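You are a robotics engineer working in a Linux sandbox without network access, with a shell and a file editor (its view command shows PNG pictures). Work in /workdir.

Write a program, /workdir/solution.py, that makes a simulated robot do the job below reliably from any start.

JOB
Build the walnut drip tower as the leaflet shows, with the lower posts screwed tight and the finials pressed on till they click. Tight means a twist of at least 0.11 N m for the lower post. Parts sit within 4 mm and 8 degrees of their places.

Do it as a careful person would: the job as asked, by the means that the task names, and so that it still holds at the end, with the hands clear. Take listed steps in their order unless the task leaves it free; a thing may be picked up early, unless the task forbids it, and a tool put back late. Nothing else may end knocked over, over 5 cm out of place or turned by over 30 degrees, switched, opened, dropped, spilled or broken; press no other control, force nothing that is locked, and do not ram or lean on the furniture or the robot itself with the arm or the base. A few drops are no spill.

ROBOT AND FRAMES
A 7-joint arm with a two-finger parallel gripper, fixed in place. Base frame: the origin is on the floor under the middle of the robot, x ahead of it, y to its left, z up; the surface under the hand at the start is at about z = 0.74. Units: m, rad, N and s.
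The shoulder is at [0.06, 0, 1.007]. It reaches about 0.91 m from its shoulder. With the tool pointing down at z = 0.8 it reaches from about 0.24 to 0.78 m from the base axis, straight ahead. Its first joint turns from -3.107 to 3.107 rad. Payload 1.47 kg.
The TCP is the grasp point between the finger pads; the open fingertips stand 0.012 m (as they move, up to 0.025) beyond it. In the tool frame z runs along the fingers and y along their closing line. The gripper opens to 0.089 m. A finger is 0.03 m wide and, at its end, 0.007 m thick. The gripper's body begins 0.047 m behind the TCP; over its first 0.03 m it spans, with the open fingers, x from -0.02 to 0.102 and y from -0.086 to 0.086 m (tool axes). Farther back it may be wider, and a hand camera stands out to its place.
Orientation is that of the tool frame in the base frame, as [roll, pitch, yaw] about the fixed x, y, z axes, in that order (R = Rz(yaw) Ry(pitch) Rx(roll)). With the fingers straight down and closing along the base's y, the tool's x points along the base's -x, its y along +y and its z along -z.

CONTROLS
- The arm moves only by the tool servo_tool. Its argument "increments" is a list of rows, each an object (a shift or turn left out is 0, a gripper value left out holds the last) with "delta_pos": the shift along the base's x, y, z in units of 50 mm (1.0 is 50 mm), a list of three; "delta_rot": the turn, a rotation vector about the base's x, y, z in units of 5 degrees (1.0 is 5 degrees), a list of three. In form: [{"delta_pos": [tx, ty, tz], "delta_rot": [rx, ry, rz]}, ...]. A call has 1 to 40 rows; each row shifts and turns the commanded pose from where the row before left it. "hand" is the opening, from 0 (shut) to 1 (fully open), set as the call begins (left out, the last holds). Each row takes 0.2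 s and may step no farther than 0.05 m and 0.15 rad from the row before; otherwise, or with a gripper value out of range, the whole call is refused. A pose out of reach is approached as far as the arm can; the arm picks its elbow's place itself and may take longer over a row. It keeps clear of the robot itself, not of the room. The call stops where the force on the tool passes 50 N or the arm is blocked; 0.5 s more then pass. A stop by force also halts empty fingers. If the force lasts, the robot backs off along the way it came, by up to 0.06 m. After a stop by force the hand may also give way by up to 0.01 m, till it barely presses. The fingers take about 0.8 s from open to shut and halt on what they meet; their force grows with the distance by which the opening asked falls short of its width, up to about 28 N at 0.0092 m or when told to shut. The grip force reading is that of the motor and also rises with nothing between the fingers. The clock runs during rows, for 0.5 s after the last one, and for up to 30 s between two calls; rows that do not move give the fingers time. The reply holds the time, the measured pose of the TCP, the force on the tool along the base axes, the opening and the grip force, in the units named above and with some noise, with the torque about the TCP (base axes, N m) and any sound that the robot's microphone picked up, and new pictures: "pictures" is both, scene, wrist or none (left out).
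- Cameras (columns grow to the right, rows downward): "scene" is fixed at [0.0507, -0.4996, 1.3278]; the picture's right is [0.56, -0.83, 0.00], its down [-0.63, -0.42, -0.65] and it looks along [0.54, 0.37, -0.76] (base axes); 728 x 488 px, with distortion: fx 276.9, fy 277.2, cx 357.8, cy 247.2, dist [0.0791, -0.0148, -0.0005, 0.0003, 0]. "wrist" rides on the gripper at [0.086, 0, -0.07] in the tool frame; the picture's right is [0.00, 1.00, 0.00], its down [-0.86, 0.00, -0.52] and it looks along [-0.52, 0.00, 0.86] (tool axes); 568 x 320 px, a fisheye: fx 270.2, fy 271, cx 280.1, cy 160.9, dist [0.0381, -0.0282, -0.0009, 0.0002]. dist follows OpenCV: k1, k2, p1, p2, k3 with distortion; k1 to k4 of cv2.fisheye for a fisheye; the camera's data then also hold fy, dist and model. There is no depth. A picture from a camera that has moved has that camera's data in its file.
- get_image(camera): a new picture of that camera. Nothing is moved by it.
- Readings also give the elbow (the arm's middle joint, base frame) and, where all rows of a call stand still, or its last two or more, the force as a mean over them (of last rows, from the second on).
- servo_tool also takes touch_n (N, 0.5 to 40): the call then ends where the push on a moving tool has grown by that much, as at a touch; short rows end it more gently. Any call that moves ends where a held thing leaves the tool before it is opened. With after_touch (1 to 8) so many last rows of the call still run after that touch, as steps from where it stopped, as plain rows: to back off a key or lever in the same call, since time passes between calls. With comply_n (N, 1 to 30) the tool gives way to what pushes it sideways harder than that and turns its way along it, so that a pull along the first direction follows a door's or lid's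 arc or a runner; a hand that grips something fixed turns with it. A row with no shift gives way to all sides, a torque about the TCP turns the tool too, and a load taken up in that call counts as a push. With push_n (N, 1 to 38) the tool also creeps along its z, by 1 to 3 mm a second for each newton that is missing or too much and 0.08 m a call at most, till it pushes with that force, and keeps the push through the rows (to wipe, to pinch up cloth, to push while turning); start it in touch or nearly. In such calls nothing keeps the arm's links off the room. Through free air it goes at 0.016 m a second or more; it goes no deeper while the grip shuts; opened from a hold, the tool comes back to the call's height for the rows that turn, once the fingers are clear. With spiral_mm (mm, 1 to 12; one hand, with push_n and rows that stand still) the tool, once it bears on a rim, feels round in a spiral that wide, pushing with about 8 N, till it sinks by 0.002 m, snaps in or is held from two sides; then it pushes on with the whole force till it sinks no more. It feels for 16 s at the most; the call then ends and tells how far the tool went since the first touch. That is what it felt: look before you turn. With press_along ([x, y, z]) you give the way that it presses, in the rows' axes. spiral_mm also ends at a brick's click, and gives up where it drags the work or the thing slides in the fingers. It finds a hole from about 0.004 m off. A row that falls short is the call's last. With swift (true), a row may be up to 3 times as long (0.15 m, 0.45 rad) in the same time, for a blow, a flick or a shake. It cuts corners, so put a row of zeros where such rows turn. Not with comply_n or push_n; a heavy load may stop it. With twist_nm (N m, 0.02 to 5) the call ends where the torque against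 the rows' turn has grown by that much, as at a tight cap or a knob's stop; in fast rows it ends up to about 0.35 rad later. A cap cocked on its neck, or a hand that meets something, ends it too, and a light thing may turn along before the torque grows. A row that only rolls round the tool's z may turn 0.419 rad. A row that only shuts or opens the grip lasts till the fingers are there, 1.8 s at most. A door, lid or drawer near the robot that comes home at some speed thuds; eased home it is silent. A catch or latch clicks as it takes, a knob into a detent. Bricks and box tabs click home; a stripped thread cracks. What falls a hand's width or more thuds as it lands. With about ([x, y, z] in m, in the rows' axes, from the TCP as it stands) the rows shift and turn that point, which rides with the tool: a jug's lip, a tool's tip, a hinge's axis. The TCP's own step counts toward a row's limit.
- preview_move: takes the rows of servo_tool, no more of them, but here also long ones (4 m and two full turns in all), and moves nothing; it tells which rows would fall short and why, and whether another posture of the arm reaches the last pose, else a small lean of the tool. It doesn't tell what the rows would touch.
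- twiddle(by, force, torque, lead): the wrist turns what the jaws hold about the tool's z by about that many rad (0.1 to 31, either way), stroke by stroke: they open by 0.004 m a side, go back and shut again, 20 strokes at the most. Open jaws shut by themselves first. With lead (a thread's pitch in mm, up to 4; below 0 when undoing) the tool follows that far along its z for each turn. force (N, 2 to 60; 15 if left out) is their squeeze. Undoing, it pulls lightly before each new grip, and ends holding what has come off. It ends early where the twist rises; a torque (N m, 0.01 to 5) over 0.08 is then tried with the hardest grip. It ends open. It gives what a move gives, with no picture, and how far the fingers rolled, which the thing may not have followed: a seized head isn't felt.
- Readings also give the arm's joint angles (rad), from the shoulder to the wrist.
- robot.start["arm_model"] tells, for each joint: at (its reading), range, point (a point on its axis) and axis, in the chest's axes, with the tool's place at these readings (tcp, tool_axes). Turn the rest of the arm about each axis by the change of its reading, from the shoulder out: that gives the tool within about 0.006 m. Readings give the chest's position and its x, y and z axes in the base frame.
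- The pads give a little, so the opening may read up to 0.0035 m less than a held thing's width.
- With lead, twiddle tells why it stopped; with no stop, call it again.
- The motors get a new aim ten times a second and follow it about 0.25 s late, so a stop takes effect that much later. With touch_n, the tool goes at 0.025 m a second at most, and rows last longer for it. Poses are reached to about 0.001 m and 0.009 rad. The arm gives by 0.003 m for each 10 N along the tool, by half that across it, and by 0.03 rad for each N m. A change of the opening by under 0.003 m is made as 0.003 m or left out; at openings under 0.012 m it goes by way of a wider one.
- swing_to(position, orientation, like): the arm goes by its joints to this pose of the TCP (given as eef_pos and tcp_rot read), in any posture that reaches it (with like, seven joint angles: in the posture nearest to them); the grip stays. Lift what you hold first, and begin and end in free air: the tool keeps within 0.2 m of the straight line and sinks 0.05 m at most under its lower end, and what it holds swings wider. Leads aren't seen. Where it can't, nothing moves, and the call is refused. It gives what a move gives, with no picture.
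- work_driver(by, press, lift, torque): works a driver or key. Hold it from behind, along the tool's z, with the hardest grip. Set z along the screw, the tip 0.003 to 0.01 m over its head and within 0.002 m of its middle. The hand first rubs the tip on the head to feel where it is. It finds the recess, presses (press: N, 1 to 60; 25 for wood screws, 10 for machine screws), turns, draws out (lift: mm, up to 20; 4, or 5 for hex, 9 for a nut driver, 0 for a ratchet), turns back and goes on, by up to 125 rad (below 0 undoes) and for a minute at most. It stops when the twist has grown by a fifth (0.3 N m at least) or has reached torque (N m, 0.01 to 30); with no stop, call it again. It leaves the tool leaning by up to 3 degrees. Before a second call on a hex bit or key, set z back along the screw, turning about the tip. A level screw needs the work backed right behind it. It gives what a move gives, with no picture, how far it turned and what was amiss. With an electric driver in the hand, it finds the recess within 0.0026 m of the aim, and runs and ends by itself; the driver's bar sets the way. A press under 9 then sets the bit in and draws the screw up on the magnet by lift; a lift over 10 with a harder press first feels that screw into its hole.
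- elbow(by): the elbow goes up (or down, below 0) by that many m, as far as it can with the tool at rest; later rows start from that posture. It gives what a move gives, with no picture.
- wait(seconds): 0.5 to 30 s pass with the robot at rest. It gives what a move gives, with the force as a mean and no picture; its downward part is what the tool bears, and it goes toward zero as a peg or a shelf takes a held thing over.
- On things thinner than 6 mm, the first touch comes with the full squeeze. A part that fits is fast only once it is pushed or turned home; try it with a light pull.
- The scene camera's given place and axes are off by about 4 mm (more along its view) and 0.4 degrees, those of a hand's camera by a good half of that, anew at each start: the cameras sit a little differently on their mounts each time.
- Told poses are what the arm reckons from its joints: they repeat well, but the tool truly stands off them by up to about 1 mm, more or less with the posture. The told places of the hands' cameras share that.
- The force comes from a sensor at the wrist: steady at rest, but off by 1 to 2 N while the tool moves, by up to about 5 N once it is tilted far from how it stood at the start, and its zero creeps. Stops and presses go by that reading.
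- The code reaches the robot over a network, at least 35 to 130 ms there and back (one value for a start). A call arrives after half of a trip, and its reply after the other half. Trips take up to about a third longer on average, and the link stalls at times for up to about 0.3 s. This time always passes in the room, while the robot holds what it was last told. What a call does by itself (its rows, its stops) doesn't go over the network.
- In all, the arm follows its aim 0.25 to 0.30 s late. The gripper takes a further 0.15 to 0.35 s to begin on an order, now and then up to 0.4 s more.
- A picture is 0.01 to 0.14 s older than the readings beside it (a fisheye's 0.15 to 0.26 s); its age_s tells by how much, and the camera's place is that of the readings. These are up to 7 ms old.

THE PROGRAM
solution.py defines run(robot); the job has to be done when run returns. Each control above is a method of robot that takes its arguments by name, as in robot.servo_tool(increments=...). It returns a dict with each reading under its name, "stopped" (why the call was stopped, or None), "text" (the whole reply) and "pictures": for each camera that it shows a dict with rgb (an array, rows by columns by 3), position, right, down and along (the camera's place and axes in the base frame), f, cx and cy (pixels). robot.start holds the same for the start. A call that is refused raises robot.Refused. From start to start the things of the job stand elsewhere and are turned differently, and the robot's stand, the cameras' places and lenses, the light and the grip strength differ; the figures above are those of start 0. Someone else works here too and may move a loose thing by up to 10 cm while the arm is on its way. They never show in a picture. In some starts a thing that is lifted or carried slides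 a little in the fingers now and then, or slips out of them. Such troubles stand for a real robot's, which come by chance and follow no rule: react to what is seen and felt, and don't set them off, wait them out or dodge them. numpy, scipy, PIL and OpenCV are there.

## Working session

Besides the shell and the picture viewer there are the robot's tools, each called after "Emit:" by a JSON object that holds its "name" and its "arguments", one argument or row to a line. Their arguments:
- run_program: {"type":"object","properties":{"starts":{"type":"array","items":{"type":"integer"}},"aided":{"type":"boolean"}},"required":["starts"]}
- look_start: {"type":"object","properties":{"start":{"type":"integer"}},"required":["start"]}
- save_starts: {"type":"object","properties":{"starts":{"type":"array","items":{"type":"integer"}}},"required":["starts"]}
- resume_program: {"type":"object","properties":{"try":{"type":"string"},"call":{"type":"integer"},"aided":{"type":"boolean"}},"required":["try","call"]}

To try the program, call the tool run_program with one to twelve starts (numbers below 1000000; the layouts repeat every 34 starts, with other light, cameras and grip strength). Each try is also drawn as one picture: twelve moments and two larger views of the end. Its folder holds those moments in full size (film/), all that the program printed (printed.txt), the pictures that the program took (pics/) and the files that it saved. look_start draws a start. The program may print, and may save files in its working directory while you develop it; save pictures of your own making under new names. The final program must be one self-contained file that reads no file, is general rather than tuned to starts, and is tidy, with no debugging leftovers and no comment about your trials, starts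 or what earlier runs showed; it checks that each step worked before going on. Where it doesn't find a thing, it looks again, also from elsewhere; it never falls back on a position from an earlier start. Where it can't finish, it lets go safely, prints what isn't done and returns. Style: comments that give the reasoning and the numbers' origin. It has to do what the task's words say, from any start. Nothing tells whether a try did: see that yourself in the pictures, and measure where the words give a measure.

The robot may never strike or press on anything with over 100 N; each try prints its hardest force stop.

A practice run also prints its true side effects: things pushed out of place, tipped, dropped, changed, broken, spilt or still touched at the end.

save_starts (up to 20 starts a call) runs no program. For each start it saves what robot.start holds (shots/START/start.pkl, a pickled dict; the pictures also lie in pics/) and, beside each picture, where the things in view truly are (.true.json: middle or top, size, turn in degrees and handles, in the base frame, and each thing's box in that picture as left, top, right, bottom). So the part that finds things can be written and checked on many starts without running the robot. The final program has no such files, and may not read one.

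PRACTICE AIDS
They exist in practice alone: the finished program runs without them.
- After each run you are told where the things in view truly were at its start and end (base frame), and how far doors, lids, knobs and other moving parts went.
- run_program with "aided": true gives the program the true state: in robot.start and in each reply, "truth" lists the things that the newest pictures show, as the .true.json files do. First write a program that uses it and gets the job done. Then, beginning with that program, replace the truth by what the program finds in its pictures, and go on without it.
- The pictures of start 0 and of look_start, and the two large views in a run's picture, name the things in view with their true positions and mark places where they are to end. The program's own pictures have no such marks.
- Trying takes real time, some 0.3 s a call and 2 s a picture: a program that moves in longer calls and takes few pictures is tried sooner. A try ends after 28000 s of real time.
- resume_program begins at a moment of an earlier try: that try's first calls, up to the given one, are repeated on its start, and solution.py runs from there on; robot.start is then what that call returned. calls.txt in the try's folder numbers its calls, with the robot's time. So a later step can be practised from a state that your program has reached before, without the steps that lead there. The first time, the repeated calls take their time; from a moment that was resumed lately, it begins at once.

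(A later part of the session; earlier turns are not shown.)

```bash
cd /workdir; ls; wc -l src/*.py; cat src/70_job.py
```

```text
dev_hooks.py
dev_survey.py
dv.py
ed.py
fix006.pkl
fix008.pkl
geo.py
kin0.py
lib0.py
m1.py
m2.py
mk.py
mont.py
ov.py
pics
refine.py
runs
rz.py
shots
showlog.py
solution.py
src
src_v1
start0
t_core.py
t_find.py
t_hold.py
t_lie.py
t_route.py
t_rz.py
t_side.py
t_stock.py
tab.py
tab2.py
v
   92 src/10_geom.py
  184 src/20_shapes.py
  263 src/30_arm.py
  253 src/40_sight.py
  170 src/50_find.py
  114 src/60_plan.py
  558 src/70_job.py
 1634 total


# ------------------------------------------------------------------ the job

# The leaflet's steps, in mm. side: which post the part sits on. seat: the height
# of its foot over the table. entry: how much higher it stands when it rests on
# the rim of its mate. hover: from how much higher it can come in sideways.
# mate: the part that centres it, as an index into the tower (0 is the base).
Step = namedtuple("Step", "shape side seat entry hover mate")
STEPS = [Step(LOWER_POST, -1, 18, 10, 25, 0), Step(LOWER_POST, 1, 18, 10, 25, 0),
         Step(CARAFE, 0, 18, 2.5, 25, 0), Step(COVER, 0, 110, 8, 24, 3),
         Step(SHELF, 0, 140, 35, 48, 0), Step(RING, 0, 142, 8, 26, 5),
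         Step(BREW_GLASS, 0, 134, 13, 36, 6), Step(FILTER, 0, 162, 66, 80, 7),
         Step(DISH, 0, 222, 6, 22, 7),
         Step(UPPER_POST, -1, 150, 25, 38, 1), Step(UPPER_POST, 1, 150, 25, 38, 2),
         Step(SHELF, 0, 278, 20, 33, 0),
         Step(FINIAL, -1, 288, 10, 24, 10), Step(FINIAL, 1, 288, 10, 24, 11),
         Step(RING, 0, 280, 8, 26, 12), Step(VALVE, 0, 256, 14, 52, 15),
         Step(WATER_GLASS, 0, 288, 15, 28, 16), Step(LID, 0, 378, 6, 20, 17)]

# The parts that are easiest to tell come first, and then rule out their places for the others.
LISTING = [[SHELF], [RING], [LID], [COVER], [DISH], [FILTER], [LOWER_POST], [UPPER_POST], [VALVE], [FINIAL],
           [CARAFE, WATER_GLASS, BREW_GLASS]]
HOLDER_OF = dict(zip((BREW_GLASS, VALVE, WATER_GLASS), HOLDERS))
# The tilts, in degrees, at which a part that has fallen over comes to rest.
RESTING_TILTS = {LOWER_POST: (90,), UPPER_POST: (90,), CARAFE: (90, 120, 180), COVER: (15, 180), SHELF: (),
                 RING: (15, 180), BREW_GLASS: (46, 62, 77, 90, 180), FILTER: (108,), DISH: (15, 180),
                 FINIAL: (90, 180), VALVE: (62, 77, 90, 180), WATER_GLASS: (46, 62, 77, 90, 180), LID: (15, 145)}
SMALL_LEANS = np.array([0, 8, -8, 16, -16, 24, -24, 32, 40]) * DEG
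ALL_LEANS = np.arange(-160, 161, 10) * DEG
UPRIGHT_POST = Thing(LOWER_POST, next(grasps(LOWER_POST, [0])).hand.inverse())     # as the hand holds it for screwing


def least_rating(shape):
    """Below this a fit is taken for chance; glass shows weakly at best."""
    return 0.15 if shape.colour == "glass" else 0.25


def overlap(a, b):
    """Whether two things would have to pass through each other."""
    return (np.linalg.norm(a.middle - b.middle) < min(a.shape.radius, b.shape.radius, 0.03)
            or min(a.distance(b.pose.apply(b.shape.core)).min(), b.distance(a.pose.apply(a.shape.core)).min()) < -3 * MM)


def camera_pose(eye, yaw, slant=0.0):
    """The hand's pose that has its camera at eye, looking down, or back toward the hand by slant."""
    pose = hand_pose([0, 0, 0], yaw, LENS_TILT - slant)
    return pose.shifted(eye - pose.apply(LENS.p))


class Builder:
    def __init__(self, robot):
        self.robot, self.arm, self.room, self.camera = robot, Arm(robot), Room(), Camera()
        self.held = None            # the part in the hand, with its pose in the tool frame as last seen
        self.grasp = None           # how it was taken, or how it has sat since it last slid
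        self.trays, self.holders = [], []

    # ---- moving and looking

    def balls(self, width=None):
        balls = [padded_balls(w) for w in (self.arm.width, width) if w is not None]
        return np.vstack(balls + ([skin_balls(self.held)] if self.held else []))

    def view(self):
        return View(self.camera, self.arm.reply["pictures"]["wrist"], self.arm.pose, self.arm.width)

    def move(self, poses, **options):
        """Follow poses, watching the part in the hand. True if nothing stopped the arm."""
        through = self.arm.follow(poses, **options)
        if self.held and not through:
            # Fingers that have lost their part need a moment to shut.
            self.arm.read(self.robot.wait(seconds=0.5))
        if self.held and self.arm.width < self.grasp.width - 4 * MM:
            lost, self.held = self.carried(), None
            raise Lost(f"the {lost.shape.name} has slipped out of the fingers", lost)
        return through

    def feel(self, goal, force=5, step=0.003):
        """Go straight and slowly toward a pose, until something is touched. True if nothing was."""
        return self.move(line(self.arm.aim, goal, step), touch_n=force)

    def go(self, goal, width=None):
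        """Go to a pose by a free way, and take a picture there."""
        legs = self.room.route(self.arm.aim, goal, self.balls(width))
        if not legs:
            raise Trouble("there is no free way for the arm")
        poses = [pose for leg in legs for pose in arc(*leg, 0.035 if self.held else 0.045)]
        if not self.move(poses, rest=3, width=width, look=True):
            raise Trouble("the arm was stopped on its way")
        view = self.view()
        self.arm.lift_elbow()
        return view

    def free(self, hand, width=None, gap=0.012):
        return in_reach(hand) and self.room.gap([hand], self.balls(width)) > gap

    def side_view(self, hand, width=None):
        """A picture from beside a pose of the hand, to go with one from that pose; none if there is no room."""
        options = [backed(hand, back).shifted(hand.R[:, 1] * side) for side in (0.07, -0.07) for back in (0.02, 0.06)]
        options = [pose for pose in options if self.free(pose, width, 0.018)]
        options.sort(key=lambda pose: np.linalg.norm(pose.p - self.arm.pose.p))
        return [self.go(pose, width) for pose in options[:1]]

    def others(self, *things):
        return [thing for thing in self.room.things if thing not in things]

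    def floor(self, spot):
        """The height of the table or the tray at a place."""
        on_tray = any((abs(tray.pose.local(spot)[:2]) < tray.shape.half[:2]).all() for tray in self.trays)
        return TABLE + Tray.FLOOR * on_tray

    # ---- taking stock

    def survey(self, offset=0.0):
        """Pictures of the whole table from above, along a zigzag of places round the robot."""
        stations = []
        for k, angle in enumerate((np.arange(-65, 86, 15) + offset) * DEG):
            radius = (0.60, 0.33)[k % 2]
            options = [camera_pose(SHOULDER * [1, 1, 0] + heading(angle) * radius + UP * z, angle)
                       for z in (1.15, 1.22, 1.30)]
            stations += [pose for pose in options if self.free(pose, 0.0, 0.04)][:1]
        if outward(self.arm.pose.p) > 10 * DEG:
            stations.reverse()
        return [self.go(pose, 0.0) for pose in stations]

    def take_stock(self):
        # Until the table has been seen, the hand keeps above the tallest parts, the posts.
        overhead = Thing(Board("scene camera", (120, 120, 200), [], None),
                         Pose(self.robot.start["pictures"]["scene"]["position"]).raised(-0.05))
        self.room.fixtures = [overhead, Thing(Board("unseen", (1600, 2000, 190), [], None), Pose([1.0, 0, TABLE]))]
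        self.arm.shift(UP * max(0.0, 1.10 - self.arm.pose.p[2]), 0.045, width=0.0)
        self.arm.unwind(from_polar([outward(self.arm.pose.p), 0.36, 1.12, 0, 0.2, 0]))
        views = self.survey()
        pixels = np.vstack([view.rgb[view.clear > 0][::20] for view in views])
        green = (pixels[:, 1] > 1.08 * pixels[:, 0]) & (pixels[:, 1] > 1.05 * pixels[:, 2]) & (pixels[:, 1] > 60)
        self.camera.gain = TABLE_GREEN / np.median(pixels[green], 0)
        chart = Chart(views)
        self.top, self.trays = chart.table_top(), chart.trays()
        found = self.candidates(BASE, views, chart, [0])
        if not found:
            raise Trouble("the base is nowhere to be seen")
        base = found[0]
        self.room.fixtures = [overhead] + self.trays + chart.clutter(self.trays + [base])
        self.room.tower = [base]
        self.calibrate(views)
        for shapes in LISTING:
            self.list_parts(shapes, views, chart)
        for shape in HOLDERS:
            self.holders += self.candidates(shape, views, chart, [0], 0.35)[:1]
        self.room.fixtures += self.holders

    def calibrate(self, views):
        """Find how the camera sits on its mount, from pictures of the base all round."""
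        base = self.room.tower[0]
        views = best_views(views, base.middle, 4)
        for yaw, z in ((-2.0, 1.0), (-1.4, 0.935), (0.2, 0.935), (2.0, 0.935)):
            hand = hand_pose([*base.pose.p[:2], z], outward(base.pose.p) + yaw)
            views += [self.go(pose, 0.0) for pose in [hand] if self.free(pose)]
        base = Thing(BASE, Pose([*base.pose.p[:2], TABLE], turn(UP * base.pose.yaw)))
        self.room.tower, _ = fit([base], views, [0.005, 0.005, 0.0003, 0, 0, 0.05], mount=[0.003] * 3 + [0.005] * 3,
                                 reaches=(8, 6, 4, 3, 2, 1.5, 1.2, 1.2))

    def candidates(self, shape, views, chart, tilts, least=None, near=None):
        """Things of a shape that the pictures show and that are not known yet, the surest first."""
        spots = chart.spots(shape.colour, self.top)
        if near is not None:
            spots = spots[np.linalg.norm(spots[:, :2] - near[:2], axis=1) < 0.15]
        for spot in spots:
            # The shelves lie 7 mm above their tray.
            spot[2] = self.floor(spot) + 0.005 * (shape is SHELF)
        known = self.room.loose + self.room.tower
        spots = [spot for spot in spots if all(np.linalg.norm(spot[:2] - thing.middle[:2]) > 0.012 for thing in known)
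                 or np.sin(tilts[0]) < 0.01]
        found = []
        for rating, thing in search(shape, views, spots, tilts, known, keep=24 if tilts[0] else 8):
            if rating > (least or least_rating(shape)) and not any(overlap(thing, old) for old in known + found):
                thing.rating = rating
                found.append(thing)
        return found

    def missing(self, shape):
        return sum(step.shape is shape for step in STEPS) - sum(thing.shape is shape for thing in self.room.things)

    def list_parts(self, shapes, views, chart, near=None):
        """Add the parts of some shapes that are still unaccounted for: standing, or failing that tipped over."""
        for tipped, sure in ((False, 1.4), (True, 1.0), (False, 1.0)):
            found = []
            for shape in shapes:
                tilts = np.array(RESTING_TILTS[shape] if tipped else [0]) * DEG
                if self.missing(shape) > 0 and len(tilts):
                    found += self.candidates(shape, views, chart, tilts, sure * least_rating(shape), near)
            for thing in sorted(found, key=lambda thing: -thing.rating):
                if self.missing(thing.shape) > 0 and not any(overlap(thing, old) for old in self.room.loose):
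                    self.room.loose.append(thing)

    def hunt(self, shape, near):
        """Look for a part that isn't where it was: round that place first, then all over the table."""
        stations = [[camera_pose(near * [1, 1, 0] + heading(outward(near) + side) * 0.09 + UP * z, outward(near), slant)
                     for z in (1.04, 1.12, 1.2, 1.28) for slant in (0, -0.3)] for side in (-1.9, np.pi, 1.9)]
        views = [self.go(pose, 0.0) for options in stations for pose in [p for p in options if self.free(p, 0.0, 0.03)][:1]]
        if views:
            self.list_parts([shape], views, Chart(views), near)
        if self.missing(shape) > 0:
            views = self.survey(offset=7)
            self.list_parts([shape], views, Chart(views))

    # ---- taking a part

    def remeasure(self, thing, views):
        """A known thing as new pictures show it, or None if it is no longer there."""
        others = self.others(thing)
        near = OFFSETS[np.linalg.norm(OFFSETS, axis=1) < 0.007] / 2
        guess = Thing(thing.shape, thing.pose.shifted(near[match(thing, views, near).argmax()]))
        lean = 0.02 if np.sin(thing.pose.tilt) < 0.1 else 0.1
        (guess,), _ = fit([guess], views, [0.003, 0.003, 0.002, lean, lean, lean], others, (6, 4))
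        guess, guess.rating = settle(guess, views, others, 0.002, lean)
        return guess if guess.rating > least_rating(thing.shape) else None

    def grounded(self, thing, views):
        """A thing that stands on the table or a tray is known better by that than by the pictures."""
        floor = self.floor(thing.middle)
        if thing.pose.tilt > 3 * DEG or abs(thing.pose.p[2] - floor) > 4 * MM:
            return thing
        upright = Thing(thing.shape, Pose([*thing.middle[:2], floor], turn(UP * thing.pose.yaw)))
        return fit([upright], views, [0.002, 0.002, 0.0003, 0.004, 0.004, 0.02], self.others(thing))[0][0]

    def lift_for(self, thing):
        """How far a thing has to rise to be clear of its holder and of low neighbours."""
        return 0.055 if thing.shape is VALVE else 0.035

    def grip(self, plan):
        """Look at a loose thing from close by, and close the fingers on it."""
        thing, grasp, shape = plan.thing, plan.grasp, plan.thing.shape
        approach = backed(plan.pick @ grasp.hand, grasp.back)
        views = self.side_view(approach, grasp.opening) + [self.go(approach, grasp.opening)]
        seen = self.remeasure(thing, views)
        self.room.loose.remove(thing)
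        if not seen or not self.remeasure(seen, views[-1:]):
            raise Lost(f"the {shape.name} isn't where it was", thing)
        seen = self.grounded(seen, views)
        hand = respun(shape, seen.pose, plan.pick) @ grasp.hand
        if self.room.gap([hand], grasp.balls) < -0.5 * MM:
            self.room.loose.append(seen)
            raise Trouble(f"the {shape.name} needs another grasp")
        self.arm.straight(backed(hand, grasp.back - 0.005), rest=1)
        if self.feel(backed(hand, 0.006), 6, 0.005):
            self.feel(hand, 6)
        if np.linalg.norm(self.arm.pose.p - hand.p) < 3 * MM:
            self.arm.grip(0.0)
        self.grasp = grasp
        if abs(self.arm.width - grasp.width) > 3 * MM:
            self.let_go()
            raise Lost(f"the fingers have missed the {shape.name}", seen)
        # The pads centre and straighten the part along their closing line.
        self.held = Thing(shape, grasp.hand.inverse().shifted((hand.p - self.arm.pose.p) @ hand.R * [1, 0, 1]))
        self.grasp = grasp._replace(hand=self.held.pose.inverse())

    def take(self, plan):
        self.grip(plan)
        self.check_hold(self.rise(self.lift_for(plan.thing)))

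    def rise(self, height):
        """Go straight up, and take a picture there."""
        if not self.move(line(self.arm.aim, self.arm.aim.raised(height), 0.012), rest=3, look=True):
            raise Trouble("the arm was stopped as it rose")
        return self.view()

    def carried(self):
        return Thing(self.held.shape, self.arm.pose @ self.held.pose)

    def check_hold(self, view):
        """Measure how the part sits in the fingers. True if it has slid."""
        pose, slid, self.support = measure_hold(view, Thing(self.held.shape, self.grasp.hand.inverse()))
        self.held = Thing(self.held.shape, pose)
        if slid:
            self.grasp = self.grasp._replace(hand=pose.inverse())
        return slid

    def let_go(self):
        """Open the fingers and draw the hand back, with a picture from there."""
        self.held = None
        self.arm.grip(self.grasp.opening)
        self.arm.straight(backed(self.arm.aim, self.grasp.back), 0.015, rest=3, look=True)
        return self.view()

    # ---- setting a part down

    def carry(self, places, hover, grasp):
        """Carry the held part to just over the place that suits the hand best; returns the picture from there."""
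        for _ in range(3):
            best = best_hold(self.room, places, self.grasp, hover, []) or best_hold(self.room, places, grasp, hover, [])
            if not best:
                break
            view = self.go(best[1].raised(hover) @ self.held.pose.inverse())
            # After a small slide, lining up will do.
            self.check_hold(view)
            if angle_between(self.carried().pose.axis, best[1].axis) < 4 * DEG:
                return best[1], view
        raise Trouble(f"the {self.held.shape.name} sits too askew in the fingers")

    def insert(self, seat, entry, slack, push, tries):
        """Lower the held part onto its seat; where it lands on the rim, try again a little to each side.

        It is seated once it stands less than slack too high. Returns whether it is.
        """
        over = respun(self.held.shape, seat, self.carried().pose).raised(entry + 2.5 * MM) @ self.held.pose.inverse()
        # The readings of these short steps steady the aim.
        if not all(self.feel(over.raised(height), step=0.005) for height in (0.006, 0.004, 0.002, 0)):
            return False
        around = [heading(a + r) * r * MM for r in (0.9, 1.8, 2.7) for a in np.arange(0, 6.2, 1.05 / r ** 0.5)]
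        for aside in around[:tries]:
            self.feel(self.arm.aim.raised(-entry - 4.5 * MM), push)
            if self.carried().pose.p[2] < seat.p[2] + slack:
                return True
            self.move(line(self.arm.aim, self.arm.aim.raised(max(over.p[2] - self.arm.aim.p[2], 0)), 0.004), rest=1)
            if not self.feel(over.shifted(aside)):
                break
        return False

    def set_in(self, locate, entry, slack, push, hover, view):
        """Insert the held part where locate finds its seat in a picture; if it won't go, look again and try longer."""
        for tries in (1, 7, 24):
            seat = locate(view)
            if self.insert(seat, entry, slack, push, tries):
                return
            view = self.rise(max(seat.p[2] + hover - self.carried().pose.p[2], 0.012))
            self.check_hold(view)
        raise Trouble(f"the {self.held.shape.name} doesn't go into its place")

    def free_spots(self, ignore=None):
        """A few places well within reach that have the most room round them; a tray's rim stops what rolls."""
        inner = cv2.erode(self.top.astype(np.uint8), np.ones((41, 41), np.uint8))[::5, ::5] > 0
        spots = np.array([[*point[:2], self.floor(point)] for point in Chart([]).points[::5, ::5][inner]])
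        room = np.min([other.distance(spots + UP * 0.012) for other in self.others(ignore, *self.trays)], 0)
        rims = np.min([abs((abs(tray.pose.local(spots)[:, :2]) - tray.shape.half[:2]).max(1)) for tray in self.trays]
                      + [room], 0)
        merit = (np.minimum(room, 0.1) - 2 * np.maximum(0.06 - rims, 0) + 0.02 * (spots[:, 2] > TABLE)
                 - 0.2 * abs(np.linalg.norm((spots - SHOULDER)[:, :2], axis=1) - 0.5))
        chosen = []
        for spot in spots[np.argsort(-merit)]:
            if len(chosen) < 3 and all(np.linalg.norm(spot - old) > 0.08 for old in chosen):
                chosen.append(spot)
        return chosen

    def rests(self, shape, ignore=None):
        """Sets of poses in which a part may be left on a free spot: standing if it can stand, else lying."""
        spots = self.free_spots(ignore)
        for tilt in np.array({VALVE: (61, 80, 95, 105), BREW_GLASS: (90,)}.get(shape, (0, 90))) * DEG:
            yaws = np.arange(0, 6.2, 30 * DEG) if tilt or not shape.round else [0]
            yield [pose for spot in spots for yaw in yaws for pose in spins(shape, resting(shape, tilt, yaw, spot).pose)]

    def set_down(self, places):
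        """Leave the held part at one of some free places, and see how it has settled."""
        shape = self.held.shape
        place, _ = self.carry(places, 0.025, self.grasp)
        self.feel(self.arm.aim.raised(-0.035), 4)
        self.let_go()
        self.room.loose.append(Thing(shape, place))
        if place.tilt > 8 * DEG:
            self.rise(0.04)
            raise Lost(f"the {shape.name} was laid down to be taken anew", self.room.loose.pop())

    def put_aside(self, thing):
        for places in self.rests(thing.shape, thing):
            plan = plan_move(self.room, thing, self.lift_for(thing), places, 0.025, ALL_LEANS)
            if plan:
                self.take(plan)
                self.set_down(places)
                return
        raise Trouble(f"the {thing.shape.name} can't be reached")

    def put_in_holder(self, thing):
        """Stand a glass or the valve in its holder, if that can be done with one grasp."""
        shape = thing.shape
        holder = next((holder for holder in self.holders if holder.shape is HOLDER_OF.get(shape)), None)
        if not holder:
            return False
        holder = Thing(holder.shape, Pose([*holder.middle[:2], self.floor(holder.middle)]))
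        places, hover = spins(shape, holder.pose), holder.shape.height + 0.014
        plan = plan_move(self.room, thing, self.lift_for(thing), places, hover, ALL_LEANS)
        if not plan:
            return False

        def locate(view):
            return fit([holder], [view], [0.002, 0.002, 0, 0, 0, 0], [self.carried()], (6, 4, 3, 2))[0][0].pose

        self.take(plan)
        self.set_in(locate, 0.013, 0.005, 5, hover, self.carry(places, hover, plan.grasp)[1])
        self.room.loose.append(self.carried())
        self.let_go()
        return True

    def free_hand(self):
        """Get rid of the held part without harm: on a free spot, or at worst gently right where the hand is."""
        shape = self.held.shape
        for places in self.rests(shape):
            if self.held and best_hold(self.room, places, self.grasp, 0.025, []):
                self.set_down(places)
        if self.held:
            self.feel(self.arm.aim.raised(TABLE - self.arm.aim.p[2]), 4, 0.005)
            left = self.carried()
            self.let_go()
            raise Lost(f"the {shape.name} was left where it was", left)

    # ---- building

    def seat(self, step):
        """Where a step's part belongs, going by how its mate really stands."""
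        base, mate = self.room.tower[0], self.room.tower[step.mate]
        pose = base.pose @ Pose([step.side * POST_X, 0, step.seat * MM])
        if step.mate:
            pose.p[:2] = mate.pose.apply(UP * mate.shape.height)[:2]
        elif step.shape is SHELF:
            left, right = [t.pose.apply(UP * t.shape.height) for t in self.room.tower
                           if t.shape in (LOWER_POST, UPPER_POST)][-2:]
            pose = Pose([*(left + right)[:2] / 2, pose.p[2]], turn(UP * bearing(right - left)))
        return pose

    def refit_tower(self, views):
        """Bring the tower in line with pictures. Near parts count most, as they show largest."""
        others = self.room.loose + ([self.carried()] if self.held else [])
        solid = [thing for thing in self.room.tower if thing.shape.colour != "glass"]
        moved, support = fit(solid, views, [0.002, 0.002, 0, 0, 0, 0.02], others, (6, 4, 3, 2, 1.5))
        motion = moved[0].pose @ solid[0].pose.inverse()
        self.room.tower = [Thing(thing.shape, motion @ thing.pose) for thing in self.room.tower]
        return support

    def screw_down(self):
        """Turn a lower post until its twist rises to 0.15 N m, a third more than is asked."""
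        post = self.carried()
        if self.held.pose.tilt < np.pi - 2 * DEG or np.linalg.norm(self.held.middle - UPRIGHT_POST.middle) > 4 * MM:
            # The wrist turns about the tool's axis, so a leaning or slipped hold has to be changed first.
            self.let_go()
            self.room.loose.append(post)
            plan = plan_move(self.room, post, 0.01, spins(LOWER_POST, post.pose), 0.01, [0])
            if not plan:
                raise Trouble("the lower post is out of reach for the upright hand")
            self.grip(plan)
        for _ in range(4):
            self.arm.read(self.robot.twiddle(by=30, force=20, torque=0.15, lead=1.0))
            if "torque asked" in self.arm.reply["text"]:
                return
        self.room.loose.append(post)
        self.let_go()
        raise Trouble("the lower post doesn't tighten")

    def press_home(self, finial):
        """Press a finial on with the shut fingertips, as the pads would slide on it, until it clicks."""
        for lean in SMALL_LEANS:
            press = hand_pose(UP * FINIAL.height, 0, lean)
            press = Grasp(backed(press, tip_depth(0)), 0, 0, 0.02, padded_balls(0), 0)
            best = best_hold(self.room, spins(FINIAL, finial.pose), press, 0.02, [finial])
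            if best:
                break
        else:
            raise Trouble("the finial is out of reach for pressing")
        over = best[1].raised(0.02) @ press.hand
        self.go(over, 0.0)
        # A push fit takes 35 N at most, and the arm gives by 3 mm for each 10 N.
        for force in (25, 38, 40):
            if "snap" not in self.arm.heard:
                self.feel(over.raised(-0.035), force, 0.002)
                self.arm.straight(over, 0.01)
        if "snap" not in self.arm.heard:
            raise Trouble("the finial doesn't click")

    def inspect(self, step, view):
        """See that the part just set stands in its place, and add it to the tower."""
        shape = step.shape
        self.room.tower.append(Thing(shape, self.seat(step)))
        views = [view] + self.side_view(self.arm.pose)
        self.refit_tower(views)
        expected = self.room.tower.pop()
        seen = self.remeasure(expected, views)
        # The seat leaves the part a millimetre of play, and the carafe's ring a little more.
        play = (2 if shape is CARAFE else 0.7) * MM
        placed, _ = fit([expected], views, [play, play, 0.0003, 0.008, 0.008, 0.01], self.others(), (5, 4, 3, 2, 1.5))
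        self.room.tower += placed

    def mount(self, step):
        """Fetch a step's part and set it in its place, or at least bring it where that can be done."""
        shape, hover = step.shape, step.hover * MM
        if not any(thing.shape is shape for thing in self.room.loose):
            self.hunt(shape, self.room.tower[0].middle)
        parts = [thing for thing in self.room.loose if thing.shape is shape]
        if not parts:
            raise Trouble(f"no {shape.name} is to be seen")
        if parts[0].pose.tilt > 8 * DEG and self.put_in_holder(parts[0]):
            return
        places = spins(shape, self.seat(step))
        plans = [plan_move(self.room, thing, self.lift_for(thing), places, hover,
                           ALL_LEANS[abs(ALL_LEANS) < 1.3] if thing.pose.tilt > 8 * DEG else SMALL_LEANS) for thing in parts]
        if not any(plans):
            self.put_aside(parts[0])
            return
        plan = min(filter(None, plans), key=lambda plan: plan.cost)

        def locate(view):
            self.refit_tower([view])
            return self.seat(step)

        self.take(plan)
        self.arm.heard = ""
        # A lower post or a finial stands 3 mm high until it is screwed or pressed home.
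        slack, push = (6.5, 8) if shape in (LOWER_POST, FINIAL) else (np.clip(0.6 * step.entry, 3, 5), 5)
        self.set_in(locate, step.entry * MM, slack * MM, push, hover, self.carry(places, hover, plan.grasp)[1])
        if shape is LOWER_POST:
            self.screw_down()
        self.inspect(step, self.let_go())
        if shape is FINIAL:
            self.press_home(self.room.tower[-1])

    def clear_base(self):
        """Take away whatever leans on the base or stands in the tower's way."""
        for thing in list(self.room.loose):
            skin = self.room.tower[0].pose.local(thing.pose.apply(thing.shape.skin))
            if (abs(skin[:, :2]) < BASE.half[:2]).all(1).any():
                if not self.put_in_holder(thing):
                    self.put_aside(thing)
                return True
        return False

    def build(self):
        self.take_stock()
        setbacks, lost = 0, None
        while len(self.room.tower) <= len(STEPS):
            done = len(self.room.tower)
            try:
                if self.held:
                    self.free_hand()
                elif lost:
                    thing, lost = lost, None
                    self.hunt(thing.shape, thing.middle)
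                elif not self.clear_base():
                    self.mount(STEPS[done - 1])
            except Trouble as trouble:
                print(f"Step {done}: {trouble}.")
                lost = getattr(trouble, "thing", lost)
            setbacks = 0 if len(self.room.tower) > done else setbacks + 1
            if setbacks > 14:
                raise Trouble(f"the {STEPS[done - 1].shape.name} could not be set in place")
        self.go(from_polar([outward(self.arm.pose.p), 0.3, 1.22, 0, 0, 0]))


class Lost(Trouble):
    """A part is not where it was thought to be."""

    def __init__(self, message, thing):
        super().__init__(message)
        self.thing = thing


def run(robot):
    builder = Builder(robot)
    try:
        builder.build()
    except Trouble as trouble:
        print("Not finished:", trouble)
```

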